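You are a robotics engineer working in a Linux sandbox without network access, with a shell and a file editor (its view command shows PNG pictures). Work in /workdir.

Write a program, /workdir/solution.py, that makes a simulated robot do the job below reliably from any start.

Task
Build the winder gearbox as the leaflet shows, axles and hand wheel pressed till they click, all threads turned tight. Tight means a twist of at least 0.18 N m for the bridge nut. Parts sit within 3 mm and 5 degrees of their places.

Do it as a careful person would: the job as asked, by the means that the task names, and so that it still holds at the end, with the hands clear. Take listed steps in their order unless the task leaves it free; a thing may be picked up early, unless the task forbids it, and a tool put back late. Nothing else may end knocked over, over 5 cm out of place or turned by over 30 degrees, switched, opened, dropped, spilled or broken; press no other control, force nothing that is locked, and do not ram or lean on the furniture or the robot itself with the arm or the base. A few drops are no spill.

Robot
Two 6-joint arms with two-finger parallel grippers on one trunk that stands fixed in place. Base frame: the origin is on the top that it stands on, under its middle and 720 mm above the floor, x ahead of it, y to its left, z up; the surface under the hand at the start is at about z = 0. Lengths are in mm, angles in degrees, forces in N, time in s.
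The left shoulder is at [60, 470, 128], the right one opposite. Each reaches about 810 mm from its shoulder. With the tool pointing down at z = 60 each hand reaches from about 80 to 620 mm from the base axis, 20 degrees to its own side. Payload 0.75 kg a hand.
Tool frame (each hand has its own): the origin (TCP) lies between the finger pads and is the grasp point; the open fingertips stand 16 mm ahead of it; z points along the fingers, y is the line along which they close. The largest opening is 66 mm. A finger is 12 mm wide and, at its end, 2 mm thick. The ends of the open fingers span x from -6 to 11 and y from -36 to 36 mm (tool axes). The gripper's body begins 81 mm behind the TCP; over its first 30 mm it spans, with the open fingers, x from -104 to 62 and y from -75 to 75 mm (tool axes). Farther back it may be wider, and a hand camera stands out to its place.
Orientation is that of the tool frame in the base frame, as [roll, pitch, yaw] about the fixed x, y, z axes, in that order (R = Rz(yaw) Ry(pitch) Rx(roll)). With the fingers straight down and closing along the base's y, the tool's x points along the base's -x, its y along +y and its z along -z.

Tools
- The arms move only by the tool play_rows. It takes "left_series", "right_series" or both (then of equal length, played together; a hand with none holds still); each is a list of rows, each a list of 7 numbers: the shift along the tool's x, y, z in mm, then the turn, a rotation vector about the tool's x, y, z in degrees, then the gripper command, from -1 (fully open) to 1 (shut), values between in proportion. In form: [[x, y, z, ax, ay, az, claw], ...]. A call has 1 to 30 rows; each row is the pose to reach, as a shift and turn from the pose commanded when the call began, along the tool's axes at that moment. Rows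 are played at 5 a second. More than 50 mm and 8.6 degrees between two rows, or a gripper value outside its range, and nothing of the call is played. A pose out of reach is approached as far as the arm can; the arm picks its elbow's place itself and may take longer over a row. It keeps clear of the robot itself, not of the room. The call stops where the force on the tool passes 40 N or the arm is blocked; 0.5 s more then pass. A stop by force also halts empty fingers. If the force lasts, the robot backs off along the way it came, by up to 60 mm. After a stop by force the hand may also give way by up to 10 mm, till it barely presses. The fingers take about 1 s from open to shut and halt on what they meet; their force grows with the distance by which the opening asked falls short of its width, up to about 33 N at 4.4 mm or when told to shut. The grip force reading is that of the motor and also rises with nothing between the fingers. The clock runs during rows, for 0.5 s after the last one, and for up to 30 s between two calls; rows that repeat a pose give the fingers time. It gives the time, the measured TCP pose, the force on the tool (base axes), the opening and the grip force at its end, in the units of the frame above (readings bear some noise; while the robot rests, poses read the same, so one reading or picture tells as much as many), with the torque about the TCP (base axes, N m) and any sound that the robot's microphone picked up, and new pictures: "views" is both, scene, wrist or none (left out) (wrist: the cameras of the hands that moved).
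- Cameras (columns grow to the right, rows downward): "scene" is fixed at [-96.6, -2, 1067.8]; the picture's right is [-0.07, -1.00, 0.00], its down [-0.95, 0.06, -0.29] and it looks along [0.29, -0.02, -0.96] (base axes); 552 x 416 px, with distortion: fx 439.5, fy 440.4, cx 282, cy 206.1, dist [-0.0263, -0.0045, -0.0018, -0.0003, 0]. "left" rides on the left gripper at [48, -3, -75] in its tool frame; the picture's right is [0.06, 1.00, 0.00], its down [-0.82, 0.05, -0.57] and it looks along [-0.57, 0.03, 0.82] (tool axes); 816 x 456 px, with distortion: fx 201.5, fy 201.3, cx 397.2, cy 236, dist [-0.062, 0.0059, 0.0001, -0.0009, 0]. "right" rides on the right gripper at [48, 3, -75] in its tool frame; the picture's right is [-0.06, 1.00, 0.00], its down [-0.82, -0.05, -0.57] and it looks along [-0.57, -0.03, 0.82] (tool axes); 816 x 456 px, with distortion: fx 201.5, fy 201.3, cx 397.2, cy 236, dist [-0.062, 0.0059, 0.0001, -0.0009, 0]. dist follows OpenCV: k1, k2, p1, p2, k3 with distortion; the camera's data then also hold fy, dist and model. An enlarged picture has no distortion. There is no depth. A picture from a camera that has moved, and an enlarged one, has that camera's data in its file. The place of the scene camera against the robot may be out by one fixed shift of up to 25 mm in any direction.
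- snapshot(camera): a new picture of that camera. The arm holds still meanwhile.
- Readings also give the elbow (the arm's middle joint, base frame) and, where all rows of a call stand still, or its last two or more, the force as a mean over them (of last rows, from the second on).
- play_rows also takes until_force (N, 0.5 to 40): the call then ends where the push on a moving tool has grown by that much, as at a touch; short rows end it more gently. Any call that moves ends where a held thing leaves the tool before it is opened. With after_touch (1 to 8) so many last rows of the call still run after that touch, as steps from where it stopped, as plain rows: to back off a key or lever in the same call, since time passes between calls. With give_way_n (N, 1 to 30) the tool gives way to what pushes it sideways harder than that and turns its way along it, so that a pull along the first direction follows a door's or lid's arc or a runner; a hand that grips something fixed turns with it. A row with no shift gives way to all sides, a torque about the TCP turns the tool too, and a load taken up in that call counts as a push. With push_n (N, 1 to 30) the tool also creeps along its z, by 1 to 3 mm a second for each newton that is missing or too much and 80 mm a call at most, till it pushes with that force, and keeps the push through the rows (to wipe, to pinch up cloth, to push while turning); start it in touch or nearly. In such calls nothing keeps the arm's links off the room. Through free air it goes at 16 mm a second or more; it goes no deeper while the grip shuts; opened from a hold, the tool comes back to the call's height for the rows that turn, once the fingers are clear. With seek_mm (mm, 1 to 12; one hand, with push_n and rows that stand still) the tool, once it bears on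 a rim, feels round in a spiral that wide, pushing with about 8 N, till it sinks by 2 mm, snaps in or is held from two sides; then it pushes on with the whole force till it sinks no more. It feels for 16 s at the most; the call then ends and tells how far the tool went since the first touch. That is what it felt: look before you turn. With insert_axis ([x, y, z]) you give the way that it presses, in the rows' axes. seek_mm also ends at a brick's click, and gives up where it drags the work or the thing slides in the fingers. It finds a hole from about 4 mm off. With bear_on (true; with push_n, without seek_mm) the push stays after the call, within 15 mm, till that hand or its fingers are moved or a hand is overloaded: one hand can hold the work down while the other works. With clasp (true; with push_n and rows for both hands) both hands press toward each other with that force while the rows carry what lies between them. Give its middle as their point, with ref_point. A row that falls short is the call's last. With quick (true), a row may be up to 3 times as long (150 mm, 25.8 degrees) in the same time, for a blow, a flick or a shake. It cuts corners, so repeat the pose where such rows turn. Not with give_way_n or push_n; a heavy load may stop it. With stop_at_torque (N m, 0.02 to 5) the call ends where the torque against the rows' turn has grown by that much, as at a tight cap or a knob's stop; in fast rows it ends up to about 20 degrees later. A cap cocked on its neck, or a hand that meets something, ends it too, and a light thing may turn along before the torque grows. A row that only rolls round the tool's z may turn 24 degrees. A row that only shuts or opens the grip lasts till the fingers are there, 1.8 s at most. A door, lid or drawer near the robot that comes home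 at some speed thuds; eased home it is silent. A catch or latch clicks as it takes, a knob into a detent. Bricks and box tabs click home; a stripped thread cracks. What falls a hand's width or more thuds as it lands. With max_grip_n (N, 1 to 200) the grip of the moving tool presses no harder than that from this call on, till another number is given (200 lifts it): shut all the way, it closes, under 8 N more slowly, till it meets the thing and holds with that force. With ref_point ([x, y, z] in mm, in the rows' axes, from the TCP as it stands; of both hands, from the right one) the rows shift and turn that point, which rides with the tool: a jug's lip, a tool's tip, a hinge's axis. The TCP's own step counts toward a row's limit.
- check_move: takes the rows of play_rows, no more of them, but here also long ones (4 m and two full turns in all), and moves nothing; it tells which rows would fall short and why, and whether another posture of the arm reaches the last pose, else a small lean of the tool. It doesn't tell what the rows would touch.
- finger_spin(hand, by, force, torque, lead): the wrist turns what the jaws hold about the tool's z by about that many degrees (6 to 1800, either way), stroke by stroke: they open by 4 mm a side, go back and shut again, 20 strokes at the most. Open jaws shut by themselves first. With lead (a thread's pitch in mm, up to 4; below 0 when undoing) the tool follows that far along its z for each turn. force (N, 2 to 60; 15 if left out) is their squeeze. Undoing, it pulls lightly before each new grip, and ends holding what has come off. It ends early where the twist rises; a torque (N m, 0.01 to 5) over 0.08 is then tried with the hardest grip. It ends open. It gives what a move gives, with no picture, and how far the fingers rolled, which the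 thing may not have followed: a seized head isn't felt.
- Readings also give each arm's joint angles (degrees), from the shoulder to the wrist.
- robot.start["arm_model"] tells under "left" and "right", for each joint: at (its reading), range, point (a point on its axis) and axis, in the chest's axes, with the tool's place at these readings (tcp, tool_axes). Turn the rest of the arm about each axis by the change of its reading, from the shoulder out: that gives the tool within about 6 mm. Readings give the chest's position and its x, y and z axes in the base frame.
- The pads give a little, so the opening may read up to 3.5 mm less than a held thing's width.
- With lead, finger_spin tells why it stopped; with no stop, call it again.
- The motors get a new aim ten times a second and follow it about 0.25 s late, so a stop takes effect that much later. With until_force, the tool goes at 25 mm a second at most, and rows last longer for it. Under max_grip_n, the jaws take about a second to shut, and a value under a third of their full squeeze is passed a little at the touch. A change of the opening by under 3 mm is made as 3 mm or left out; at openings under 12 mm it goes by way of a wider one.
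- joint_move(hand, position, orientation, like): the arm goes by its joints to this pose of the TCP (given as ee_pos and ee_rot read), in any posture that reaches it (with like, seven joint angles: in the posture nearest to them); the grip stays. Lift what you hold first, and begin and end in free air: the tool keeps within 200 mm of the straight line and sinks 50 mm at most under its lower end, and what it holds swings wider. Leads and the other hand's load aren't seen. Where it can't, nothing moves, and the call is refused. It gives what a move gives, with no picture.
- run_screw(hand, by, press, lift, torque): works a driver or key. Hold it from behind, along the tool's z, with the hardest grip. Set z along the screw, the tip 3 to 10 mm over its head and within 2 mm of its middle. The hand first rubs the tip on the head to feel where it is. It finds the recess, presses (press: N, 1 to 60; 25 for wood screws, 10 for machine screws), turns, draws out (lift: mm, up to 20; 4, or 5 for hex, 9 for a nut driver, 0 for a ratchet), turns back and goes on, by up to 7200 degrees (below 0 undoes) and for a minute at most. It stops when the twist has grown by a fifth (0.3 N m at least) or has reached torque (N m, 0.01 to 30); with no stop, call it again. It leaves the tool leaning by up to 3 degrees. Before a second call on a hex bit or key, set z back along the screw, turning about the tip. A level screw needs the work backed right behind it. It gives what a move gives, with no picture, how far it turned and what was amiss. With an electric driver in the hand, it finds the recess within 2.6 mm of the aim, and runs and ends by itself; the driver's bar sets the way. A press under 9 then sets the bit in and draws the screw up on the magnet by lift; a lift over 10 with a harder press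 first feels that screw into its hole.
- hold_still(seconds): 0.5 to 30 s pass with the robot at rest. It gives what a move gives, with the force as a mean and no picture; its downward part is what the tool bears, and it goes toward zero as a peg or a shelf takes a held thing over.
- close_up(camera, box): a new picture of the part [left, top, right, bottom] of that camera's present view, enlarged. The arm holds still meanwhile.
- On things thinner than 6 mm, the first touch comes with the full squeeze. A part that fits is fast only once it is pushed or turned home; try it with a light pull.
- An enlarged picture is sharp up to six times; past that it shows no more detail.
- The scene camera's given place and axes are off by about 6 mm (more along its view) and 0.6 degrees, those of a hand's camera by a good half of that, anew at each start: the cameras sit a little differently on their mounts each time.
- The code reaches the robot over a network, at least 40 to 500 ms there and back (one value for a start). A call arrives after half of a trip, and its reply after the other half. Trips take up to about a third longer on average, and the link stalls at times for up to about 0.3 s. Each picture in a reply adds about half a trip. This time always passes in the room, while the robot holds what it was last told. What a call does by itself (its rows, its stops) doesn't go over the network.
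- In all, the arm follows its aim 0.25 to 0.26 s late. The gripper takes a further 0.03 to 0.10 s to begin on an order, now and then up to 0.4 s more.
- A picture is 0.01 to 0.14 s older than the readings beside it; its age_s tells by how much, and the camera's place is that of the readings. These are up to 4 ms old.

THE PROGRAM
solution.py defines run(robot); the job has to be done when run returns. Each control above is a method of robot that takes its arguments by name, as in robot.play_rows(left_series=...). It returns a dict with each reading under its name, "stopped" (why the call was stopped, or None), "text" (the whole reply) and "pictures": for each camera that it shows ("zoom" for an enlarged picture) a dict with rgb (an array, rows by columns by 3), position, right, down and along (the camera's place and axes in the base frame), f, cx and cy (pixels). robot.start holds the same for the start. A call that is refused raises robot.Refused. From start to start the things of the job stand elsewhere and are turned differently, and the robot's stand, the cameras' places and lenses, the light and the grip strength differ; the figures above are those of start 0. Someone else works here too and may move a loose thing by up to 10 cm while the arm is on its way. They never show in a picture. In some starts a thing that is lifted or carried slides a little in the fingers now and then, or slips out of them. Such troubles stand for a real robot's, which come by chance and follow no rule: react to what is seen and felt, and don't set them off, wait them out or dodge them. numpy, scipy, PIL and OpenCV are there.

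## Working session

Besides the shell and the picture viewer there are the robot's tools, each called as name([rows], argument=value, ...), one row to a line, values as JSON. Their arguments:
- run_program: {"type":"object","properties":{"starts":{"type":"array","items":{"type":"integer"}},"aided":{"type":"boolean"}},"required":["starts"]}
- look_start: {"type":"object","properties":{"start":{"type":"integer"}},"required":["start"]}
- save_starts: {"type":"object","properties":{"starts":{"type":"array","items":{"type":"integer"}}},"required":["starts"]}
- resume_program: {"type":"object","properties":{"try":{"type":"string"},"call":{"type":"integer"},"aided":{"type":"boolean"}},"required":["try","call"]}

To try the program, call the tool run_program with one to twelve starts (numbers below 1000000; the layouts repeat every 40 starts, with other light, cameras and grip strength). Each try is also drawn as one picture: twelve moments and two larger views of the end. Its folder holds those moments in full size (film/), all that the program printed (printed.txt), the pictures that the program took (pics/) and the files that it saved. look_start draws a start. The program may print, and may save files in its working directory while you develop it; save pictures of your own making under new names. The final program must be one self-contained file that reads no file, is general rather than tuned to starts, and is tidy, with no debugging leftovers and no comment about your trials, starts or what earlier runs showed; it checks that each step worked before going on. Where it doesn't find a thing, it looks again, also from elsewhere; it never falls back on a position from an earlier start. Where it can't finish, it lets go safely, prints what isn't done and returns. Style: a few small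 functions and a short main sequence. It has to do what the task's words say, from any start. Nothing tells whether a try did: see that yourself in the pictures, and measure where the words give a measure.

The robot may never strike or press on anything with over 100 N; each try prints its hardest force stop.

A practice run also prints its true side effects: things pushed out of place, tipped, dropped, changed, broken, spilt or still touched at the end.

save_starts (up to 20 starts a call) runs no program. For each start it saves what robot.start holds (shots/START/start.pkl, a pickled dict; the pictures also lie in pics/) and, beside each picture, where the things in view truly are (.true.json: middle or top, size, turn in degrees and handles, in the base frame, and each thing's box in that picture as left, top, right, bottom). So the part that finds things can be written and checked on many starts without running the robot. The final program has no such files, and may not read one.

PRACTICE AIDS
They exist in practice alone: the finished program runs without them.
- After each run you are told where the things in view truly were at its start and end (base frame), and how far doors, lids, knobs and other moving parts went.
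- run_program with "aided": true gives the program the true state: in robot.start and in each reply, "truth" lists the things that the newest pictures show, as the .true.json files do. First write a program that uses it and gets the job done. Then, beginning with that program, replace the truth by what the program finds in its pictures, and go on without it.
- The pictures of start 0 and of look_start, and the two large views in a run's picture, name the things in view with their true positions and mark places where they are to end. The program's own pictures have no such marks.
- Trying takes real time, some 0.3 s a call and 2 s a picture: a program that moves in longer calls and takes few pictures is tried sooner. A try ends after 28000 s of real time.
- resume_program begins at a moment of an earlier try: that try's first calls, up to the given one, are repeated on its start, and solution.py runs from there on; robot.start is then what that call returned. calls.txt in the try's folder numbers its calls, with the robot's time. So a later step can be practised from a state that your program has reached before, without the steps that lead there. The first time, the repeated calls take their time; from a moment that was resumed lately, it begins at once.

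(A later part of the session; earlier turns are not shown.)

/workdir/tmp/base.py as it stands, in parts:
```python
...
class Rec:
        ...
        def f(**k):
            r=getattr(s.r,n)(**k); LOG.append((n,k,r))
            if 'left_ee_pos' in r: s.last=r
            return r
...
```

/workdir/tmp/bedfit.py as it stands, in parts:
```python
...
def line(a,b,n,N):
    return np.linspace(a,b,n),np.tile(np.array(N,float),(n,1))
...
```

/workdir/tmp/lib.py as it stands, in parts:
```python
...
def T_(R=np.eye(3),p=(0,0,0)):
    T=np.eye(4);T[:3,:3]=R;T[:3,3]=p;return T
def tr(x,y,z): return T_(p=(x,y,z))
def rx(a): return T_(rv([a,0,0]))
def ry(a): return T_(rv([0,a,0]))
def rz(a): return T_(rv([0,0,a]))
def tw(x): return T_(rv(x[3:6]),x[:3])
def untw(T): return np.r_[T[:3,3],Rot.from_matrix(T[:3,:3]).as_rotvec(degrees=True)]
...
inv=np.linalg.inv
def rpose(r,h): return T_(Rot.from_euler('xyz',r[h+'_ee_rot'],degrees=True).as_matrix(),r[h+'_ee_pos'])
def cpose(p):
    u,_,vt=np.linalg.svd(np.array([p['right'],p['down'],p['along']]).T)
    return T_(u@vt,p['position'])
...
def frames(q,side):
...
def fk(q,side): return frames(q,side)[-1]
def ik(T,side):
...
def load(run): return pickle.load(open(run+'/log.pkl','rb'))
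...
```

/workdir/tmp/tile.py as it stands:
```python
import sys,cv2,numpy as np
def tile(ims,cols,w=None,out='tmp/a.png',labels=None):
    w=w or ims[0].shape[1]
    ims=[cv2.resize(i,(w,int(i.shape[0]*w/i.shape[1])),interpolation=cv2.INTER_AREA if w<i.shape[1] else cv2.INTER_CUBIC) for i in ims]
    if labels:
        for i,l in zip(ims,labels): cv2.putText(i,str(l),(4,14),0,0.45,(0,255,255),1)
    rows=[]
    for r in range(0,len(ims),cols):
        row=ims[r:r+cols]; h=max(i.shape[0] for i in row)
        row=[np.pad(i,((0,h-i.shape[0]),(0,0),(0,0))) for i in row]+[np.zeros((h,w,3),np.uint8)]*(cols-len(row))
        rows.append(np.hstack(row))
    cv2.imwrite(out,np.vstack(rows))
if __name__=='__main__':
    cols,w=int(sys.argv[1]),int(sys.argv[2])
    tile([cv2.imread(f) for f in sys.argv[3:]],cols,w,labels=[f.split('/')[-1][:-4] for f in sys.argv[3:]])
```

```bash
cd /workdir; cat >> tmp/lib.py <<'E'
def jac(q,sd):
    F=frames(q,sd);ax=[F[0][:3,2],F[1][:3,1],F[2][:3,1],F[3][:3,0],F[4][:3,1],F[5][:3,2]]
    return np.array([np.r_[np.cross(a,F[5][:3,3]-f[:3,3])/1000,a] for a,f in zip(ax,F)]).T
E
cat > tmp/t5.py <<'E'
import sys;sys.path.insert(0,'tmp')
from lib import *
for run in ('005_start0','006_start0','006_start2','006_start26'):
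  L=load('runs/'+run)
  for h,sd in (('left',1),('right',-1)):
    cmd=None;rows=[]
    for n,k,r in L:
        if n=='joint_move' and k['hand']==h: cmd=T_(Rot.from_euler('xyz',k['orientation'],degrees=True).as_matrix(),k['position'])
        elif n=='play_rows' and h+'_series' in k and cmd is not None: cmd=cmd@tw(k[h+'_series'][-1])
        if cmd is None or 'left_ee_pos' not in r: continue
        qc=ik(cmd,sd);q=ik(rpose(r,h),sd)
        if abs(qc-q).max()>5: break
        tau=jac(q,sd).T@np.r_[r[h+'_ft_force'],r[h+'_moment']]
        F=frames(q,sd);u=F[0][:3,0];z=F[5][:3,2]
        # gravity levers
        g=[(F[2][:3,3]-F[1][:3,3])@u/1000,(F[3][:3,3]-F[2][:3,3])@u/1000,z@u*0.2,F[5][:3,0]@u*0.1]
        rows.append((qc-q,tau,g,np.array([z@F[0][:3,1]*0.2,F[5][:3,0]@F[0][:3,1]*0.1])))
    if len(rows)<15: continue
    E,Tq,G,G2=map(np.array,zip(*rows));print(run,h,len(E))
    for j in range(6):
        A=np.c_[Tq[:,j],{0:G[:,:0],1:G,2:G[:,1:],3:G2,4:G[:,2:],5:G[:,:0]}[j]]
        x=np.linalg.lstsq(A,E[:,j],rcond=None)[0];print('  ',j,x,'res',(A@x-E[:,j]).std().round(3),'tau range',Tq[:,j].min().round(2),Tq[:,j].max().round(2))
E
python3 tmp/t5.py
```

```text
005_start0 left 45
   0 [-0.47] res 0.183 tau range -0.61 0.42
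   1 [  0.43   2.37   2.86 451.61  -1.5 ] res 0.138 tau range -1.32 1.45
   2 [-0.16 -1.31 62.94 -2.33] res 0.149 tau range -3.4 3.48
   3 [   0.   -291.48   -0.  ] res 0.0 tau range -0.31 0.24
   4 [  0.04 -41.03   2.45] res 0.115 tau range -2.39 2.21
   5 [-2.65] res 0.106 tau range -0.14 0.15
005_start0 right 46
   0 [-0.14] res 0.091 tau range -0.37 0.73
   1 [  -0.   -212.19   81.33  -14.51  336.56] res 0.003 tau range -0.61 0.5
   2 [  -0.16  -42.32   51.66 -145.79] res 0.056 tau range -2.59 1.97
   3 [-0.02  4.47  0.16] res 0.019 tau range -0.59 0.43
   4 [-0.03  2.66  2.85] res 0.034 tau range -1.53 1.01
   5 [-1.37] res 0.092 tau range 0.0 0.14
006_start0 left 35
   0 [-0.76] res 0.157 tau range -0.53 0.6
   1 [ 0.09  0.11 -2.42 -0.64 -0.66] res 0.384 tau range -0.25 1.89
   2 [-0.19 -3.1  -0.39 -3.45] res 0.108 tau range -3.15 3.75
   3 [ 0.51  3.28 -0.75] res 0.169 tau range -0.37 0.55
   4 [ 0.06 -2.03 -1.61] res 0.174 tau range -2.24 2.54
   5 [-4.95] res 0.258 tau range -0.13 0.12
006_start0 right 22
   0 [-0.7] res 0.128 tau range -0.23 0.34
   1 [  0.24   2.48  -1.71 191.88  -7.61] res 0.15 tau range -0.34 1.61
   2 [  -0.14   -4.15 -139.29   -0.48] res 0.09 tau range -3.71 4.38
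   3 [   0.   -287.79   -0.01] res 0.0 tau range -0.1 0.33
   4 [-0.04  8.59 -2.15] res 0.054 tau range -2.4 3.3
   5 [-1.24] res 0.121 tau range -0.14 0.13
006_start2 left 35
   0 [-0.59] res 0.196 tau range -0.83 0.63
   1 [ 0.23  1.04 -2.59 -1.75 -1.01] res 0.35 tau range -1.01 1.23
   2 [-0.21 -2.14 -1.15 -2.68] res 0.142 tau range -2.68 3.08
   3 [0.34 6.65 2.16] res 0.114 tau range -0.55 0.47
   4 [ 0.06 -0.42  1.24] res 0.231 tau range -1.92 2.03
   5 [-2.87] res 0.171 tau range -0.18 0.13
006_start2 right 36
   0 [-0.57] res 0.22 tau range -0.68 0.79
   1 [ 0.28 -0.43 -3.98  2.65 -5.26] res 0.3 tau range -1.61 1.95
   2 [-0.15 -2.65  0.83 -2.56] res 0.155 tau range -4.13 4.34
   3 [0.04 8.37 0.59] res 0.127 tau range -0.51 0.45
   4 [ 0.01 -0.61 -0.2 ] res 0.159 tau range -3.03 3.13
   5 [-1.3] res 0.303 tau range -0.14 0.17
006_start26 left 35
   0 [-0.46] res 0.175 tau range -0.61 0.83
   1 [ 0.08  2.27 -3.55 -0.36 -3.02] res 0.277 tau range -1.57 1.88
   2 [-0.13 -0.89 -1.97  0.7 ] res 0.13 tau range -3.23 3.81
   3 [0.36 3.4  0.49] res 0.206 tau range -0.41 0.32
   4 [-0.04 -1.07  1.34] res 0.202 tau range -2.18 2.66
   5 [-3.5] res 0.259 tau range -0.13 0.16
006_start26 right 36
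   0 [-0.36] res 0.144 tau range -0.6 0.64
   1 [ 0.47 -1.69 -3.52  5.76 -3.94] res 0.227 tau range -0.72 1.47
   2 [-0.13 -0.98 -0.29  4.16] res 0.219 tau range -3.33 3.74
   3 [-0.11  4.94  0.25] res 0.084 tau range -0.43 0.4
   4 [ 0.02 -3.39 -1.54] res 0.16 tau range -2.27 2.83
   5 [-2.75] res 0.192 tau range -0.13 0.15
```

```bash
cd /workdir; cat > tmp/t5.py <<'E'
import sys;sys.path.insert(0,'tmp')
from lib import *
from scipy.optimize import least_squares
for run in ('005_start0','006_start0','006_start2','006_start26'):
  L=load('runs/'+run)
  for h,sd in (('left',1),('right',-1)):
    cmd=None;rows=[]
    for n,k,r in L:
        if n=='joint_move' and k['hand']==h: cmd=T_(Rot.from_euler('xyz',k['orientation'],degrees=True).as_matrix(),k['position'])
        elif n=='play_rows' and h+'_series' in k and cmd is not None: cmd=cmd@tw(k[h+'_series'][-1])
        else: continue
        if cmd is None or 'left_ee_pos' not in r: continue
        qc=ik(cmd,sd);q=ik(rpose(r,h),sd)
        if abs(qc-q).max()>5: break
        F=frames(q,sd);u=F[0][:3,0];z=F[5][:3,2]
        g=[(F[2][:3,3]-F[1][:3,3])@u/1000,(F[3][:3,3]-F[2][:3,3])@u/1000,z@u*0.2,F[5][:3,0]@u*0.1]
        rows.append((qc-q,np.r_[r[h+'_ft_force'],r[h+'_moment']],g,jac(q,sd)))
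    if len(rows)<15: continue
    E,W,G,J=map(np.array,zip(*rows));print(run,h,len(E))
    def f(x,mode):
        e=E.copy();e[:,1]+=x[6]*G[:,0]+x[7]*G[:,1]+x[8]*G[:,2];e[:,2]+=x[9]*G[:,1]+x[10]*G[:,2];e[:,4]+=x[11]*G[:,2]
        tau=-e*x[:6]
        if mode==0: Fp=np.array([np.linalg.solve(j.T,t)[:3] for j,t in zip(J,tau)])
        if mode==1: Fp=np.array([np.linalg.pinv(j[:3].T)@t for j,t in zip(J,tau)])
        if mode==2: Fp=np.array([np.linalg.solve(j[:3,:3].T,t[:3]) for j,t in zip(J,tau)])
        return (Fp-W[:,:3]).ravel()
    for mode in range(3):
        r=least_squares(lambda x:np.r_[f(x,mode),(x-np.r_[1,1,1,1,1,1,3,2,2,2,2,1])*0.02],np.r_[1,1,1,1,1,1,3,2,2,2,2,1.]);print('  ',mode,r.x,r.fun.std().round(2))
E
python3 tmp/t5.py
```

```text
005_start0 left 44
   0 [ 0.72  2.62  2.35 14.62 -1.61  0.15  1.08  2.33 13.25  2.3  25.94 24.39] 1.31
   1 [  1.     1.52   9.41   1.58   8.37   1.     2.03   4.44   0.32   0.66 -43.84 -41.79] 1.26
   2 [   0.81    0.34    4.31    1.      1.      1.      0.73    0.3    74.45    0.02 -118.82    1.  ] 1.92
006_start0 left 18
   0 [ 0.76  1.9   1.89 -0.11 -1.08 -0.01  1.04  0.92  1.34  1.69  3.27 -2.03] 1.63
   1 [ 1.29  1.96  7.57  3.6   4.52  1.    1.56  1.82 -1.02  1.99  1.49 -0.09] 1.61
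   2 [ 0.8   0.58  3.55  1.    1.    1.   -2.78 -0.47 -0.63  2.05  1.61  1.  ] 2.14
006_start2 left 18
   0 [  0.65   1.74   1.69  -0.55  -0.5    0.04   3.69   0.92   7.7    1.67   5.66 -14.1 ] 1.38
   1 [ 1.65  1.32  6.38  1.71  2.62  1.   -0.17  2.01  0.67  1.77  0.51  1.45] 1.25
   2 [ 1.02  0.22  3.43  1.    1.    1.   14.04 -5.83 22.44  1.75  1.11  1.  ] 1.69
006_start2 right 18
   0 [ 0.7   2.97  1.8  -0.93 -2.05  0.3   0.38  1.87  0.55  1.57  3.4  -0.74] 1.7
   1 [ 1.33  1.65  9.59  0.36  5.94  1.    0.85  1.58 10.53  2.05 -3.19  6.18] 2.33
   2 [ 0.75  0.96  4.55  1.    1.    1.   -4.21  1.42  3.72  2.03 -0.23  1.  ] 2.87
006_start26 left 18
   0 [ 0.83  2.    2.57  0.44 -1.68 -0.19  4.72  1.21  4.07  1.16  4.65 -2.69] 1.93
   1 [ 0.89  2.1   9.51  0.15  4.9   1.   -0.69  1.66 -0.    1.11  2.48  0.38] 1.86
   2 [ 0.83  0.42  5.14  1.    1.    1.    5.97 -3.86  9.16  0.8   3.3   1.  ] 2.5
006_start26 right 18
   0 [  0.4    2.96   0.55  -2.87  -1.52   0.17   4.49   0.89   9.82  -2.29  52.71 -10.53] 2.54
   1 [  0.78   2.58   7.74   4.75   8.46   1.     1.1    2.33 -17.8    1.11   9.44  -5.78] 2.73
   2 [ 1.    1.19  1.68  1.    1.    1.    4.45 -0.85 10.3  -0.93 11.64  1.  ] 3.48
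```

```bash
cd /workdir; cat > tmp/t6.py <<'E'
import sys;sys.path.insert(0,'tmp')
from lib import *
for run in ('006_start0','006_start2','006_start26'):
  L=load('runs/'+run)
  for h,sd in (('left',1),('right',-1)):
    cmd=None;rows=[]
    for i,(n,k,r) in enumerate(L):
        if n=='joint_move' and k['hand']==h: cmd=T_(Rot.from_euler('xyz',k['orientation'],degrees=True).as_matrix(),k['position']);continue
        elif n=='play_rows' and h+'_series' in k and cmd is not None:
            rr=k[h+'_series'];prev=cmd@tw(rr[-4] if len(rr)>3 else np.zeros(6));cmd=cmd@tw(rr[-1])
        else: continue
        qc=ik(cmd,sd);q=ik(rpose(r,h),sd);dq=qc-ik(prev,sd)
        if abs(qc-q).max()>5: break
        F=frames(q,sd);u=F[0][:3,0];z=F[5][:3,2]
        g=[(F[2][:3,3]-F[1][:3,3])@u/300,(F[3][:3,3]-F[2][:3,3])@u/300,z@u,z@F[0][:3,1]]
        rows.append((qc-q,np.tanh(dq/0.4),g))
    if len(rows)<12: continue
    E,S,G=map(np.array,zip(*rows));print(run,h,len(E))
    for j in range(6):
        A=np.c_[S[:,j],{0:G[:,:0],1:G[:,:3],2:G[:,1:3],3:G[:,3:],4:G[:,2:3],5:G[:,:0]}[j]]
        x=np.linalg.lstsq(A,E[:,j],rcond=None)[0];print('  ',j,x,'res',(A@x-E[:,j]).std().round(2),end='')
    print()
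E
python3 tmp/t6.py
```

```text
006_start0 left 16
   0 [0.34] res 0.15   1 [ 0.56 -0.33 -0.65  0.43] res 0.28   2 [ 0.48 -0.77  0.09] res 0.21   3 [0.19 0.62] res 0.21   4 [ 0.14 -0.16] res 0.25   5 [0.4] res 0.28
006_start2 left 16
   0 [0.3] res 0.12   1 [ 0.58 -0.44 -0.65 -0.02] res 0.2   2 [ 0.53 -0.63  0.14] res 0.19   3 [0.19 0.54] res 0.09   4 [ 0.18 -0.27] res 0.25   5 [0.38] res 0.12
006_start2 right 16
   0 [0.36] res 0.21   1 [ 0.56 -0.56 -0.73  0.09] res 0.19   2 [ 0.42 -0.76  0.42] res 0.21   3 [0.15 1.08] res 0.16   4 [ 0.06 -0.05] res 0.22   5 [0.42] res 0.26
006_start26 left 16
   0 [0.23] res 0.16   1 [ 0.39  0.23 -0.96  0.33] res 0.22   2 [ 0.32 -0.42 -0.2 ] res 0.18   3 [ 0.27 -0.07] res 0.24   4 [ 0.1  -0.33] res 0.27   5 [0.36] res 0.34
006_start26 right 16
   0 [0.18] res 0.14   1 [ 0.41 -0.5  -0.76  0.78] res 0.25   2 [ 0.37 -0.59 -0.32] res 0.35   3 [0.05 0.62] res 0.11   4 [ 0.07 -0.34] res 0.26   5 [0.24] res 0.24
```

```bash
cd /workdir; cat > tmp/base2.py <<'E'
LOG=[]
class Rec:
    def __init__(s,robot): s.r=robot; s.start=robot.start; s.Refused=robot.Refused; s.last=robot.start; LOG.append(('start',{},robot.start))
    def __getattr__(s,n):
        def f(**k):
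            r=getattr(s.r,n)(**k); LOG.append((n,k,r))
            if 'left_ee_pos' in r: s.last=r
            return r
        return f
OUT=[]
def P(*a): OUT.append(' '.join(str(x) for x in a))
def save():
    pickle.dump(LOG,open('log.pkl','wb')); open('out.txt','w').write('\n'.join(OUT)+'\n')
def down(p,yaw,tilt=0): return tr(*p)@rz(yaw)@rx(180)@ry(-tilt)
BAND=np.array([0.42,0.6,0.55,0.3,0.22,0.35])
def sag(q):
    a=np.radians([q[1]+AU,q[1]+q[2]-90]); F=frames(q,1); z=F[5][:3,2]; u=F[0][:3,0]
    return np.array([0,-0.45*np.sin(a[0])-0.9*np.cos(a[1])-0.3*z@u,-0.63*np.cos(a[1])-0.2*z@u,0.6*z@F[0][:3,1],-0.25*z@u,0])
class Arm:
    def __init__(s,rb,h):
        s.rb,s.h=rb,h; s.sd=1 if h=='left' else -1; s.g=-1; s.cmd=None
    @property
    def q(s): return ik(rpose(s.rb.last,s.h),s.sd)
    def jm(s,T):
        r=s.rb.joint_move(hand=s.h,position=T[:3,3].tolist(),orientation=Rot.from_matrix(T[:3,:3]).as_euler('xyz',degrees=True).tolist()); s.cmd=T; return r
    def play(s,Q,**k):
        rows=[[*untw(inv(s.cmd)@fk(q,s.sd)).tolist(),s.g] for q in Q]
        k.setdefault('views','none')
        r=s.rb.play_rows(**{s.h+'_series':rows},**k); s.cmd=fk(Q[-1],s.sd); return r
    def move(s,q,hold=1,**k):
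        q0=ik(s.cmd,s.sd); d=np.linalg.norm(fk(q,s.sd)[:3,3]-s.cmd[:3,3]); n=int(max(1,np.ceil(d/35),np.ceil(abs(q-q0).max()/5)))
        return s.play([q0+(q-q0)*i/n for i in range(1,n+1)]+[q]*hold,**k)
    def err(s,T): 
        M=rpose(s.rb.last,s.h); return np.r_[M[:3,3]-T[:3,3],untw(M@inv(T))[3:]]
E
cat tmp/lib.py tmp/base2.py > solution.py; cat >> solution.py <<'E'
def run(robot):
    rb=Rec(robot); L=Arm(rb,'left'); Rr=Arm(rb,'right'); rng=np.random.default_rng(0)
    try:
        Rr.jm(down([300,-350,230],180))
        c=np.array([250,20,130.]);L.jm(down(c,120))
        for meth in ('dither','dither2','lead','slow'):
            bias=np.zeros(6)
            for n in range(6):
                T=down(c+rng.uniform(-3,3,3),120); qt=ik(T,1); line=[]
                for it in range(3):
                    q0=qt+sag(qt)
                    if meth=='dither':
                        Q=[q0+bias+BAND*(-1)**i*(2.0-i*0.1) for i in range(18)]+[q0+bias]
                        L.play(Q); bias+=0.7*(qt-L.q)
                    if meth=='dither2':
                        Q=[q0+bias+BAND*(-1)**(i//2)*(1.6-i//2*0.12) for i in range(24)]+[q0+bias]
                        L.play(Q); bias+=0.7*(qt-L.q)
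                    if meth in('lead','slow'):
                        d=qt-L.q; sg=np.sign(d)*(abs(d)>0.03)
                        if it==0: b=np.zeros(6);ps=sg
                        b=np.where(sg==ps,b+d*(it>0),0);ps=sg
                        a=q0+sg*BAND+b
                        if meth=='lead': L.play([a,a,a,a,q0,q0])
                        else: 
                            a0=a-d;L.play([a0+(a-a0)*i/5 for i in range(6)]+[a,a,q0,q0])
                    line.append(L.err(T)[:3].round(1))
                    if n==0: P('   ',qt-L.q)
                rb.hold_still(seconds=4)
                P(meth,*line,'rest',L.err(T)[:3].round(1),bias)
        for rep in range(2):
          for j in range(3):
            q=ik(down(c,120),1);q0=q+sag(q);L.move(q0-np.eye(6)[j]*2,hold=3);o=[]
            for i in range(1,15):
                a=q0+np.eye(6)[j]*(-2+0.2*i);L.play([a]);o.append((a-L.q)[j])
            P(j,np.array(o))
    finally: save()
E
```

```text
(no output)
```

run_program(starts=[2,26])

```text
start 2: the program ran to its end; ended at 486 s after 188 calls; force stops 0; side effects: none; picture: runs/007_start2/film.png
truly, at the start (base frame, mm): gearbox bed middle [293.0, 2.0, 39.0], turned -88.0 degrees; short spacer middle [143.0, 88.0, 4.0], turned 172.0 degrees; medium spacer middle [337.0, 250.0, 9.0], turned -164.0 degrees; long spacer middle [358.0, 48.0, 13.0], turned -165.0 degrees; input gear middle [404.0, -299.0, 34.0], turned 55.0 degrees; double gear middle [305.0, -294.0, 9.0], turned 60.0 degrees; double gear middle [208.0, -198.0, 9.0], turned 175.0 degrees; double gear middle [208.0, -375.0, 9.0], turned 162.0 degrees; output gear middle [288.0, -212.0, 10.0], turned 176.0 degrees; pillar middle [322.0, 344.0, 24.0], turned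 166.0 degrees; pillar middle [278.0, 315.0, 24.0], turned 29.0 degrees; gearbox bridge middle [400.0, -10.0, 15.0], turned -90.0 degrees; gear axle middle [402.0, 348.0, 38.0], turned -88.0 degrees; gear axle middle [403.0, 310.0, 38.0], turned -88.0 degrees; gear axle middle [404.0, 272.0, 38.0], turned -88.0 degrees; gear axle middle [405.0, 234.0, 38.0], turned -88.0 degrees
truly, at the end (base frame, mm): gearbox bed middle [293.0, 2.0, 39.0], turned -88.0 degrees; short spacer middle [143.0, 88.0, 4.0], turned 172.0 degrees; medium spacer middle [337.0, 250.0, 9.0], turned -164.0 degrees; long spacer middle [358.0, 48.0, 13.0], turned -165.0 degrees; input gear middle [404.0, -299.0, 34.0], turned 55.0 degrees; double gear middle [305.0, -294.0, 9.0], turned 60.0 degrees; double gear middle [208.0, -198.0, 9.0], turned 175.0 degrees; double gear middle [208.0, -375.0, 9.0], turned 162.0 degrees; output gear middle [288.0, -212.0, 10.0], turned 176.0 degrees; pillar middle [322.0, 344.0, 24.0], turned 166.0 degrees; pillar middle [278.0, 315.0, 24.0], turned 29.0 degrees; gearbox bridge middle [400.0, -10.0, 15.0], turned -90.0 degrees; gear axle middle [402.0, 348.0, 38.0], turned -88.0 degrees; gear axle middle [403.0, 310.0, 38.0], turned -88.0 degrees; gear axle middle [404.0, 272.0, 38.0], turned -88.0 degrees; gear axle middle [405.0, 234.0, 38.0], turned -88.0 degrees

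start 26: the program ran to its end; ended at 445 s after 188 calls; force stops 0; side effects: none; picture: runs/007_start26/film.png
truly, at the start (base frame, mm): gearbox bed middle [255.0, -25.0, 39.0], turned 97.0 degrees; short spacer middle [106.0, 236.0, 4.0], turned 43.0 degrees; medium spacer middle [324.0, 185.0, 9.0], turned 53.0 degrees; long spacer middle [89.0, 281.0, 13.0], turned -66.0 degrees; input gear middle [218.0, -205.0, 34.0], turned 56.0 degrees; double gear middle [309.0, -216.0, 9.0], turned -40.0 degrees; double gear middle [368.0, -419.0, 9.0], turned 163.0 degrees; double gear middle [178.0, -346.0, 9.0], turned 175.0 degrees; output gear middle [290.0, -429.0, 10.0], turned -11.0 degrees; pillar middle [324.0, 274.0, 24.0], turned -33.0 degrees; pillar middle [258.0, 140.0, 24.0], turned 16.0 degrees; gearbox bridge middle [358.0, 23.0, 15.0], turned -83.0 degrees; gear axle middle [372.0, 355.0, 38.0], turned -90.0 degrees; gear axle middle [372.0, 317.0, 38.0], turned -90.0 degrees; gear axle middle [372.0, 279.0, 38.0], turned -90.0 degrees; gear axle middle [372.0, 241.0, 38.0], turned -90.0 degrees
truly, at the end (base frame, mm): gearbox bed middle [255.0, -25.0, 39.0], turned 97.0 degrees; short spacer middle [106.0, 236.0, 4.0], turned 43.0 degrees; medium spacer middle [324.0, 185.0, 9.0], turned 53.0 degrees; long spacer middle [89.0, 281.0, 13.0], turned -66.0 degrees; input gear middle [218.0, -205.0, 34.0], turned 56.0 degrees; double gear middle [309.0, -216.0, 9.0], turned -40.0 degrees; double gear middle [368.0, -419.0, 9.0], turned 163.0 degrees; double gear middle [178.0, -346.0, 9.0], turned 175.0 degrees; output gear middle [290.0, -429.0, 10.0], turned -11.0 degrees; pillar middle [324.0, 274.0, 24.0],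 turned -33.0 degrees; pillar middle [258.0, 140.0, 24.0], turned 16.0 degrees; gearbox bridge middle [358.0, 23.0, 15.0], turned -83.0 degrees; gear axle middle [372.0, 355.0, 38.0], turned -90.0 degrees; gear axle middle [372.0, 317.0, 38.0], turned -90.0 degrees; gear axle middle [372.0, 279.0, 38.0], turned -90.0 degrees; gear axle middle [372.0, 241.0, 38.0], turned -90.0 degrees
```

```bash
cd /workdir; cat runs/007_start2/out.txt; grep -v '^  ' runs/007_start26/out.txt
```

```text
    [-0.02 -0.06 -0.01 -0.09 -0.04 -0.21]
    [-0.06  0.    0.08  0.09  0.03  0.03]
    [-0.03  0.01 -0.21  0.11  0.12 -0.04]
dither [ 0.4  0.4 -0.5] [ 0.4 -0.3  0.5] [-0.3  0.4 -1. ] rest [-0.2 -0.2 -0.3] [-0.08 -0.03 -0.1   0.08  0.07 -0.16]
dither [-0.3 -0.6  1.8] [-0.6  0.5  0.2] [ 0.1 -1.   1. ] rest [ 0.1 -0.8  1. ] [ 0.    0.14  0.03  0.11  0.05 -0.22]
dither [ 0.5  0.8 -0.1] [ 0.6  0.9 -2.4] [ 0.3 -1.4  2.6] rest [ 0.3 -1.4  2.5] [-0.08  0.11  0.1   0.04  0.   -0.23]
dither [ 0.2  1.2 -0.9] [-1.3 -0.8  0.2] [ 0.1  0.2 -0.2] rest [0.4 0.  0.3] [ 0.03  0.12 -0.04 -0.08 -0.02 -0.03]
dither [-0.2 -0.8  1.1] [ 0.4  0.2 -0.8] [ 1.3 -0.4 -0.6] rest [ 1.1 -0.2 -0.6] [-0.06  0.06  0.03 -0.03  0.19 -0.26]
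dither [-0.6 -0.4 -0.7] [-0.6  0.8 -1.6] [-0.3  0.4  0.9] rest [-0.2  0.4  1.2] [ 0.02 -0.09  0.07 -0.05 -0.13 -0.04]
    [ 0.09  0.2   0.18  0.05  0.03 -0.02]
    [-0.06 -0.11 -0.01 -0.01  0.22 -0.16]
    [ 0.07 -0.02 -0.12 -0.11  0.22  0.29]
dither2 [-0.5 -1.1  2.6] [ 0.8 -0.4 -1. ] [-0.1 -0.3 -0.8] rest [-0.3 -0.  -1. ] [ 0.07  0.05  0.03 -0.05  0.33  0.07]
dither2 [-1.7  1.   0.7] [ 0.6  0.5 -2.2] [ 1.7  0.6 -2.2] rest [ 1.4  1.3 -1.3] [-0.06 -0.18 -0.07  0.02  0.12  0.01]
dither2 [ 1.  -0.4  2.4] [-0.8  0.2 -0.3] [-0.3 -1.4  3.1] rest [-0.3 -1.1  2.9] [-0.01  0.06  0.23  0.03  0.07 -0.15]
dither2 [-1.4  0.8 -1. ] [0.5 0.4 0.8] [ 0.7 -0.2 -1.3] rest [ 0.6  0.3 -1. ] [-0.03  0.07  0.01  0.05  0.14 -0.11]
dither2 [-1.   1.7 -0.5] [ 1.4 -2.2 -1. ] [ 0.2 -0.7  1.1] rest [-0.  -0.   1.4] [-0.03 -0.1   0.23  0.04  0.15 -0.1 ]
dither2 [-0.1 -0.3  0.7] [ 0.5  0.5 -2.9] [-0.2 -0.1  1.6] rest [-0.4  0.1  1.8] [-0.05 -0.14  0.23  0.04  0.13 -0.19]
    [-0.   -0.05 -0.21 -0.07  0.05  0.21]
    [ 0.01 -0.11  0.43  0.06 -0.01  0.  ]
    [-0.    0.2  -0.3   0.11  0.02 -0.02]
lead [-0.   0.8 -1.5] [ 0.4 -1.7  1.3] [-0.8  1.   0.1] rest [-0.3  0.3  0.6] [0. 0. 0. 0. 0. 0.]
lead [-1.1 -0.6  1.6] [ 0.2  0.2 -0.2] [-0.8 -0.7 -1.2] rest [-0.4 -1.3 -0.6] [0. 0. 0. 0. 0. 0.]
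lead [ 2.  -0.6  1.9] [ 0.1 -0.   1.1] [-1.2  0.2 -0.5] rest [-0.8 -0.3  0.3] [0. 0. 0. 0. 0. 0.]
lead [1.3 0.5 1.7] [-1.2  0.1  0.3] [ 1.3 -1.7  0.4] rest [ 1.  -1.4  0.3] [0. 0. 0. 0. 0. 0.]
lead [-2.1 -0.9 -2.2] [1.3 0.1 2.6] [-2.2 -1.   0.5] rest [-1.6 -1.4  1.2] [0. 0. 0. 0. 0. 0.]
lead [ 0.2  1.1 -1.5] [-1.9 -1.4  0.7] [ 2.3  1.3 -1.1] rest [ 2.1  1.  -0.6] [0. 0. 0. 0. 0. 0.]
    [ 0.23  0.09  0.25 -0.01 -0.24  0.13]
    [-0.12 -0.08  0.23  0.04 -0.45 -0.22]
    [ 0.06 -0.05 -0.15 -0.14  0.48 -0.12]
slow [-1.7 -0.9  2.1] [0.6 0.9 0.5] [ 0.4 -1.  -1.2] rest [ 0.3 -0.8 -1. ] [0. 0. 0. 0. 0. 0.]
slow [ 1.2 -0.5  2.6] [-1.6 -0.5 -0.9] [1.3 0.5 1. ] rest [1.3 0.2 1.5] [0. 0. 0. 0. 0. 0.]
slow [-2.2  0.3 -1. ] [ 2.7 -1.1  1.8] [-0.7 -1.2  2.1] rest [-0.5 -1.3  2.2] [0. 0. 0. 0. 0. 0.]
slow [ 2.4 -1.1  1.9] [-2.6 -0.1 -0.5] [ 2.2 -0.7  2.7] rest [ 1.8 -0.7  2.5] [0. 0. 0. 0. 0. 0.]
slow [-1.5 -2.2 -2.3] [1.1 0.9 0.7] [-0.7 -1.5  2.8] rest [-0.6 -1.3  2.6] [0. 0. 0. 0. 0. 0.]
slow [ 0.4 -1.5  1.7] [ 0.5 -1.2  0.4] [-0.   1.   0.7] rest [0.1 0.7 1.5] [0. 0. 0. 0. 0. 0.]
0 [-0.06  0.13  0.2   0.25  0.25  0.32  0.4   0.34  0.39  0.37  0.37  0.31  0.4   0.38]
1 [-1.91 -1.73 -1.44 -1.26 -1.06 -0.81 -0.65 -0.6  -0.44 -0.24 -0.27 -0.23 -0.4  -0.63]
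2 [-0.54 -0.22 -0.34 -0.16  0.    0.03 -0.14 -0.07  0.15  0.06 -0.12  0.06  0.01  0.13]
0 [0.19 0.34 0.32 0.38 0.16 0.32 0.41 0.37 0.18 0.33 0.32 0.33 0.4  0.31]
1 [-1.7  -1.45 -1.3  -1.06 -0.83 -0.67 -0.58 -0.67 -0.65 -0.39 -0.48 -0.31 -0.37 -0.27]
2 [-0.22 -0.01  0.24  0.18  0.03  0.17  0.    0.04  0.08  0.27  0.27  0.12  0.29  0.19]
dither [-0.4 -0.   1.4] [ 1.  -0.9  0.9] [-0.9  0.1 -1. ] rest [-0.8  0.2 -0.9] [ 0.09 -0.03  0.21 -0.08 -0.12  0.1 ]
dither [ 1.1  0.7 -1.9] [-0.4  1.2 -0.1] [ 1.2 -1.  -0.9] rest [ 0.5 -0.4 -0.4] [-0.06 -0.12 -0.03 -0.14  0.13  0.09]
dither [-0.8 -0.1  3.4] [ 0.7 -0.5  3.1] [ 0.9  0.3 -2.9] rest [ 0.8  0.3 -2.6] [-0.12  0.09  0.13 -0.1   0.05 -0.04]
dither [-1.5  1.3 -4.2] [ 1.3 -0.8  4. ] [-1.4 -0.2  2. ] rest [-1.3 -0.3  2. ] [-0.03  0.32 -0.01 -0.04  0.04  0.18]
dither [ 0.1  0.9 -1.1] [ 1.2  0.2 -2.9] [-0.  -0.6  2.4] rest [-0.  -1.   2.3] [-0.15  0.07  0.18 -0.01 -0.19 -0.01]
dither [-0.6 -0.6 -2.3] [-0.6 -0.8  0.7] [-0.7  1.6 -2.7] rest [-0.3  0.8 -2.3] [ 0.02 -0.1  -0.13 -0.11  0.01  0.24]
dither2 [-1.2  0.6 -1. ] [-0.1 -1.1  0.3] [-0.2  0.2 -1.3] rest [-0.3  0.6 -0.8] [ 0.15 -0.12 -0.06 -0.05  0.03  0.29]
dither2 [0.9 0.1 2.1] [-0.8 -1.3 -0.6] [0.2 1.  0.7] rest [0.2 1.1 0.9] [ 0.13  0.14 -0.19 -0.03  0.25  0.28]
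dither2 [ 1.1 -1.2  2.1] [ 0.8  1.3 -1.5] [-1.6  0.2 -1.2] rest [-1.5  0.2 -1. ] [ 0.13  0.15 -0.27 -0.1   0.32  0.14]
dither2 [ 1.4 -1.8  1.9] [ 1.   0.6 -3.1] [-0.6  1.4  0.3] rest [-0.6  1.3  0.7] [ 0.01 -0.08 -0.03 -0.15  0.15  0.16]
dither2 [0.2 0.3 0.8] [-0.1  0.6  4.2] [ 0.5 -1.9 -2.6] rest [ 0.4 -1.6 -2.5] [-0.02 -0.05  0.26 -0.11  0.07 -0.  ]
dither2 [ 0.4  1.7 -1. ] [-0.9 -1.3 -2.6] [ 0.8 -0.1  0.1] rest [0.9 0.3 0.7] [-0.09 -0.22  0.08 -0.01  0.21 -0.08]
lead [-0.4 -0.2 -1.9] [ 1.1 -1.4  1.5] [ 0.2  0.2 -0.2] rest [ 0.4 -0.   0.1] [0. 0. 0. 0. 0. 0.]
lead [ 0.2 -0.6 -0.1] [-0.4  0.6 -1.1] [ 2.3 -0.1  2.3] rest [ 2.  -0.2  2.3] [0. 0. 0. 0. 0. 0.]
lead [-1.6 -0.3  1.7] [ 1.2 -0.6  0.8] [-1.  -0.2 -0.6] rest [-0.8 -0.2 -0.3] [0. 0. 0. 0. 0. 0.]
lead [2.1 1.6 1. ] [-1.5  0.6 -0.6] [1.9 1.4 0.2] rest [1.8 1.2 0.6] [0. 0. 0. 0. 0. 0.]
lead [-0.3  1.5 -0.8] [ 0.5 -0.2  0.9] [0.3 0.3 0.6] rest [0.4 0.3 0.8] [0. 0. 0. 0. 0. 0.]
lead [-0.8  1.3 -0.3] [ 0.3  0.8 -0.7] [ 0.1 -1.   0.4] rest [ 0.1 -0.7  0.4] [0. 0. 0. 0. 0. 0.]
slow [-0.1 -1.   1.8] [-0.2  0.6 -0.7] [ 0.5 -1.8  0.2] rest [ 0.4 -1.5  0.2] [0. 0. 0. 0. 0. 0.]
slow [-0.2 -0.1 -0.2] [ 0.4 -0.1  1. ] [ 0.  -0.3  1. ] rest [ 0.  -0.4  1.4] [0. 0. 0. 0. 0. 0.]
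slow [-1.   1.2  0.2] [ 1.7 -0.6  2. ] [-1.4  1.7 -1.9] rest [-1.3  1.  -1. ] [0. 0. 0. 0. 0. 0.]
slow [ 0.9  0.5 -0.3] [ 0.2  1.1 -1.5] [ 0.5 -1.4  2. ] rest [ 0.5 -1.2  1.7] [0. 0. 0. 0. 0. 0.]
slow [-0.4  0.2 -0.7] [-0.1  0.3 -1. ] [-0.4  0.5 -0.5] rest [-0.4  0.3  0. ] [0. 0. 0. 0. 0. 0.]
slow [ 1.7 -0.7  2.2] [-3.4  0.6 -0.9] [ 1.5 -1.4  2.5] rest [ 0.9 -0.7  1.6] [0. 0. 0. 0. 0. 0.]
0 [-0.09  0.11  0.29  0.27  0.38  0.35  0.31  0.41  0.31  0.4   0.24  0.42  0.56  0.42]
1 [-1.99 -1.75 -1.5  -1.24 -1.01 -0.84 -0.59 -0.46 -0.33 -0.34 -0.16 -0.61 -0.41 -0.31]
2 [-0.47 -0.58 -0.29 -0.55 -0.67 -0.47 -0.28 -0.51 -0.52 -0.33 -0.2  -0.23 -0.04 -0.53]
0 [0.03 0.23 0.38 0.39 0.3  0.29 0.32 0.35 0.28 0.27 0.37 0.37 0.4  0.43]
1 [-1.79 -1.6  -1.37 -1.15 -0.97 -0.83 -0.63 -0.42 -0.54 -0.42 -0.56 -0.5  -0.3  -0.35]
2 [-0.6  -0.48 -0.24 -0.34 -0.53 -0.64 -0.44 -0.33 -0.17 -0.01  0.06  0.11  0.    0.08]
```

```bash
cd /workdir; cat > tmp/t7.py <<'E'
import sys;sys.path.insert(0,'tmp')
from lib import *
for h,sd in (('left',1),('right',-1)):
    X=[];dq=[];lt=[]
    for i in range(40):
        s=pickle.load(open(f'shots/{i}/start.pkl','rb'));m=s['arm_model'][h]
        T=T_(np.array(m['tool_axes']).T,np.array(m['tcp'])+[0,0,128])
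        X.append(np.r_[untw(inv(rpose(s,h))@cpose(s['pictures'][h])),untw(inv(T)@cpose(s['pictures'][h]))])
        a=m['at'];q=np.array([-sd*a[0],a[1],a[3],a[4],a[5],-sd*a[6]]);dq.append(np.r_[ik(T,sd)-q,ik(rpose(s,h),sd)-q])
        P=np.array(m['point']);lt.append([np.linalg.norm(P[3]-P[1]),np.linalg.norm(P[5]-P[3]),np.linalg.norm(m['tcp']-P[5])])
    print(np.mean(X,0),np.std(X,0));print(np.mean(dq,0),np.std(dq,0),np.mean(lt,0))
print([ (pickle.load(open(f'shots/{i}/start.pkl','rb'))['pictures']['left']['dist'],) for i in range(3)])
for i in range(40):
    s=pickle.load(open(f'shots/{i}/start.pkl','rb'))
    if i%4==0 or abs(s['left_ee_rot'][2])<170 or abs(s['right_ee_rot'][2])<170: print(i,s['left_ee_pos'],s['left_ee_rot'],s['right_ee_pos'],s['right_ee_rot'])
E
python3 tmp/t7.py; python3 tmp/tile.py 3 544 shots/{4,7,9,12,15,18,21,24,27,30,33,36}/pics/000_left.png
```

```text
[ 47.55  -2.89 -74.12 -28.07 -26.45  83.63  47.59  -2.86 -74.12 -28.08 -26.44  83.62] [0.93 0.8  0.18 0.06 0.07 0.07 0.94 0.79 0.14 0.06 0.06 0.06]
[-0.01 -0.12  0.17 -0.05 -0.07 -0.05 -0.01 -0.13  0.18 -0.05 -0.07 -0.06] [0.   0.06 0.13 0.09 0.06 0.01 0.02 0.06 0.12 0.09 0.07 0.03] [305.9  299.99 199.74]
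[ 48.04   3.04 -74.67 -26.86 -28.53  90.21  48.03   3.09 -74.67 -26.87 -28.52  90.2 ] [0.46 0.43 0.16 0.06 0.06 0.06 0.42 0.42 0.12 0.06 0.06 0.06]
[ 0.01 -0.1   0.13 -0.03 -0.06  0.05  0.01 -0.1   0.12 -0.03 -0.06  0.04] [0.01 0.01 0.01 0.01 0.01 0.01 0.02 0.03 0.05 0.03 0.04 0.03] [305.9  300.   199.74]
[(array([-0.06,  0.01,  0.  , -0.  ,  0.  ]),), (array([-0.06,  0.01,  0.  , -0.  ,  0.  ]),), (array([-0.06,  0.01,  0.  , -0.  ,  0.  ]),)]
0 [330.9, 123.9, 225.8] [179.1, -0.7, 179.8] [327.7, -129.4, 225.3] [-179.0, -0.7, -179.5]
4 [276.9, 82.3, 271.1] [178.8, -0.7, 179.7] [305.0, -178.1, 278.0] [-179.1, -0.8, -179.7]
8 [335.0, 111.5, 224.9] [179.0, -0.8, 179.9] [305.2, -178.4, 291.6] [-179.2, -0.7, -179.6]
12 [304.1, 181.6, 268.8] [179.1, -0.7, 179.8] [395.7, -471.6, 261.0] [180.0, -1.2, 180.0]
16 [324.7, 139.8, 254.8] [179.0, -0.8, 179.8] [317.4, -153.6, 226.1] [-179.1, -0.7, -179.6]
20 [350.0, 33.5, 222.4] [178.7, -0.9, 179.6] [371.8, -416.3, 253.9] [-179.8, -1.0, -179.9]
24 [394.6, 469.0, 202.1] [179.9, -1.1, 179.6] [319.9, -394.9, 325.9] [-179.6, -0.9, -180.0]
28 [319.9, 149.8, 225.6] [179.1, -0.7, 179.7] [314.2, -160.9, 226.4] [-179.2, -0.7, -179.6]
32 [365.9, 201.4, 226.8] [179.2, -0.9, 179.8] [316.0, -156.0, 226.9] [-179.1, -0.8, -179.6]
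36 [325.2, 138.5, 226.9] [179.1, -0.7, 179.8] [325.0, -135.4, 226.7] [-179.1, -0.8, -179.6]
```

View /workdir/tmp/a.png

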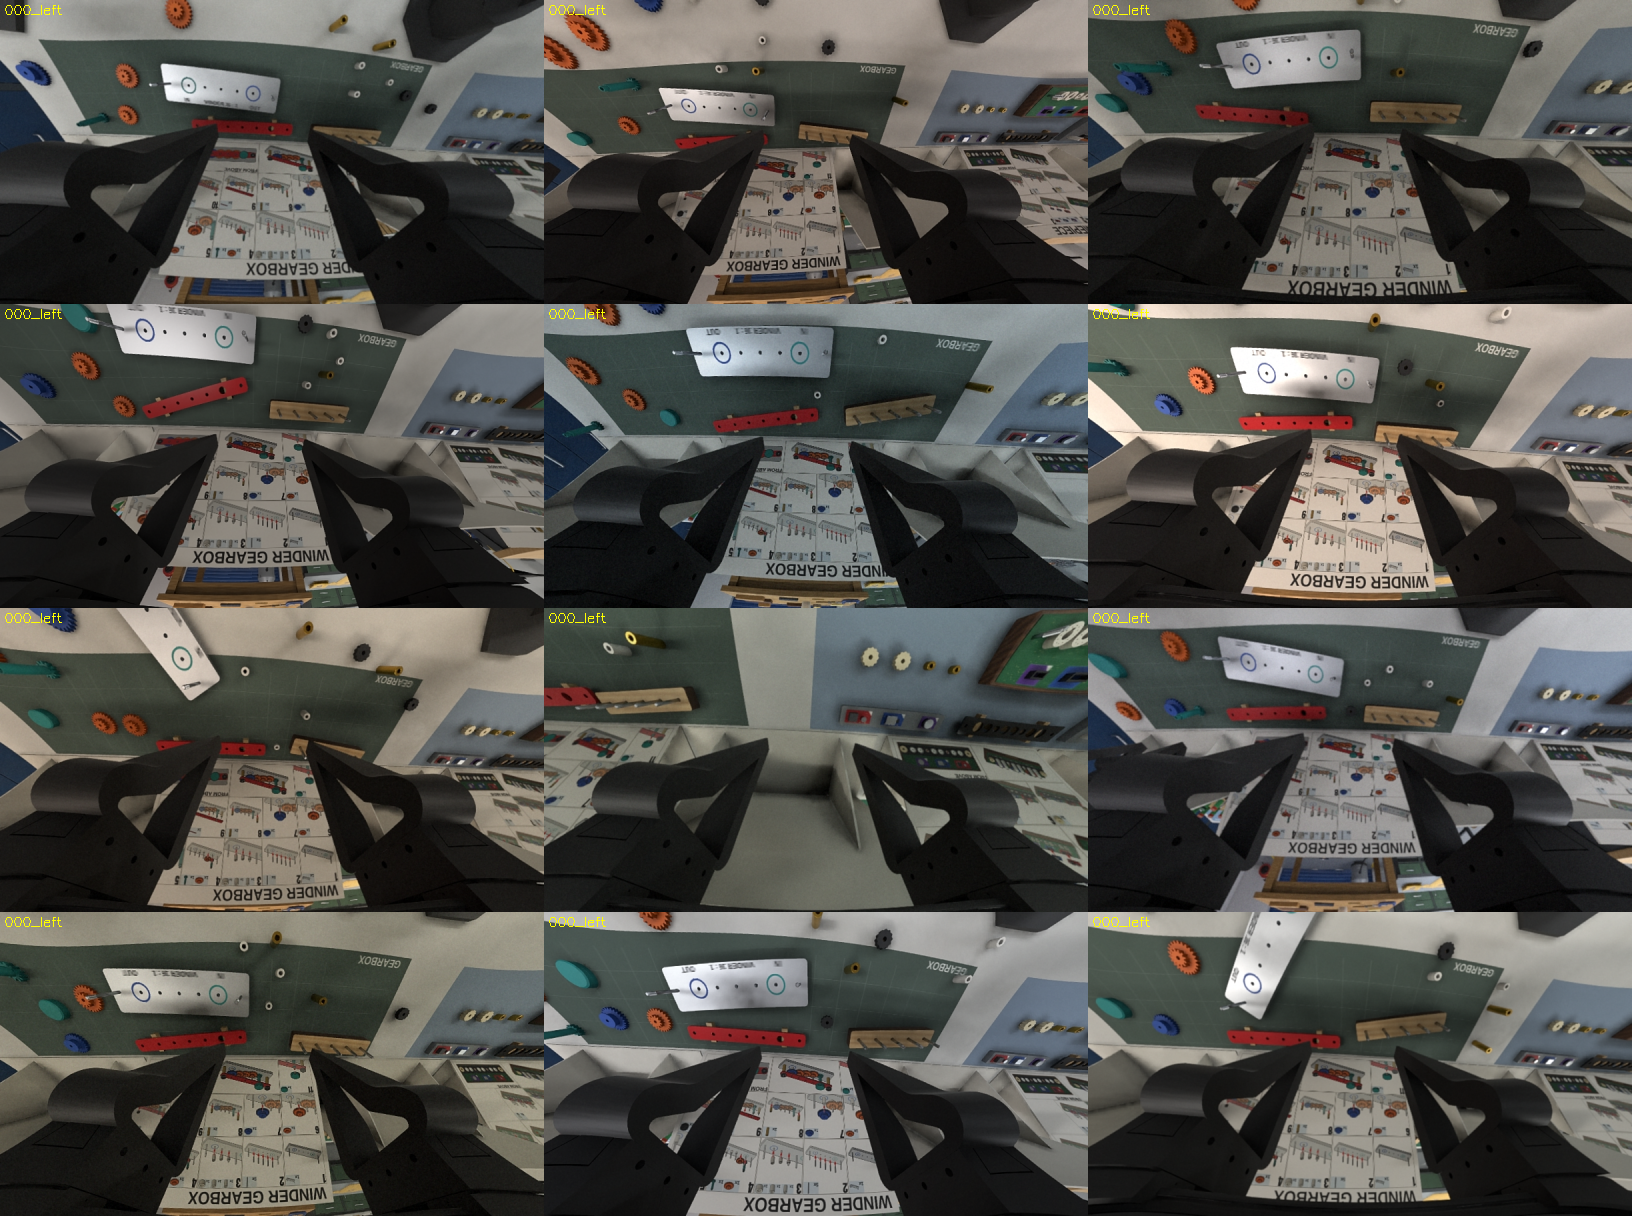

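```bash
cd /workdir; cat > tmp/t7.py <<'E'
import sys;sys.path.insert(0,'tmp')
from lib import *
for i in range(0,16):
    s=pickle.load(open(f'shots/{i}/start.pkl','rb'))
    print(i,*[untw(inv(rpose(s,h))@cpose(s['pictures'][h]))[:3].round(1) for h in('left','right')],s['left_ee_pos'],s['pictures']['left']['age_s'])
L=load('runs/006_start26')
for n,k,r in L[1:40]:
    if 'left_ee_pos' in r: last=r
    if n=='close_up': print(untw(inv(rpose(last,k['camera']))@cpose(r['pictures']['zoom']))[:3].round(1),end='')
E
python3 tmp/t7.py
```

```text
0 [ 48.9  -3.2 -74.2] [ 47.6   2.5 -74.7] [330.9, 123.9, 225.8] 0.031
1 [ 49.5  -3.6 -74.2] [ 47.1   2.6 -74.9] [320.4, 150.2, 225.8] 0.032
2 [ 46.4  -2.5 -74. ] [ 48.5   3.4 -74.6] [322.2, 144.3, 226.0] 0.138
3 [ 49.1  -2.3 -73.7] [ 47.7   2.3 -74.5] [396.0, 470.8, 261.2] 0.125
4 [ 47.   -4.  -73.9] [ 47.7   3.6 -74.6] [276.9, 82.3, 271.1] 0.016
5 [ 46.5  -2.5 -74.1] [ 48.4   3.4 -74.5] [317.8, 154.1, 225.7] 0.037
6 [ 48.9  -2.  -74.2] [ 47.8   2.4 -74.7] [279.2, 74.8, 273.1] 0.021
7 [ 47.2  -3.7 -74.5] [ 47.8   3.3 -74.6] [273.7, 92.9, 274.0] 0.036
8 [ 46.8  -2.9 -74.1] [ 48.2   3.3 -74.6] [335.0, 111.5, 224.9] 0.041
9 [ 47.4  -2.  -74.1] [ 48.6   2.8 -74.4] [310.9, 168.7, 225.8] 0.098
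10 [ 47.   -3.1 -74. ] [ 48.3   3.4 -74.6] [277.3, 82.6, 272.1] 0.039
11 [ 49.   -2.3 -74. ] [ 48.1   2.2 -74.8] [330.7, 124.0, 225.2] 0.091
12 [ 46.7  -2.2 -74.3] [ 48.7   3.  -74.8] [304.1, 181.6, 268.8] 0.026
13 [ 47.3  -1.9 -74.2] [ 48.2   2.8 -74.8] [359.3, 213.7, 226.2] 0.09
14 [ 46.6  -2.3 -74.4] [ 48.5   3.4 -74.7] [280.9, 68.1, 273.5] 0.036
15 [ 46.8  -3.5 -74. ] [ 48.2   3.6 -74.9] [336.4, 106.6, 248.6] 0.052
[ 48.8  -3.3 -75.1][ 48.8  -3.2 -74.8][ 49.1  -3.1 -74.9][ 48.7  -2.3 -74.3][ 48.7  -2.2 -74.4][ 49.   -2.4 -74.4][ 48.5  -3.9 -74.5][ 48.6  -2.2 -74.3][ 48.6  -2.1 -74.3][ 48.8  -3.7 -74.2][ 49.   -3.3 -74.8][ 48.   -3.8 -74.2][ 47.2  -3.7 -74.1][ 48.8  -3.1 -75.1][ 48.5  -2.2 -74.3][ 48.4  -1.8 -74.3][ 48.1   2.8 -74.7]
```

```bash
cd /workdir; cat tmp/lib.py tmp/base2.py > solution.py; cat >> solution.py <<'E'
def run(robot):
    rb=Rec(robot); L=Arm(rb,'left'); Rr=Arm(rb,'right')
    try:
        for A in (L,Rr):
            T=rpose(rb.last,A.h); A.jm(down([T[0,3],T[1,3],max(T[2,3],240)],180))
        Rr.move(ik(down([300,-400,250],180),-1))
        for A in (L,Rr):
            s=A.sd
            for p,yaw in (([330,40,235],180),([180,-20,235],180),([170,230,235],180),([330,280,235],180),([330,520,235],180),([190,600,235],180)):
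                q=ik(down([p[0],p[1]*s,p[2]],yaw),s);A.move(q+sag(q),hold=2)
                rb.close_up(camera=A.h,box=[193,0,601,228]); rb.hold_still(seconds=0.5)
            A.move(ik(down([300,400*s,250],180),s))
    finally: save()
E
```

```text
(no output)
```

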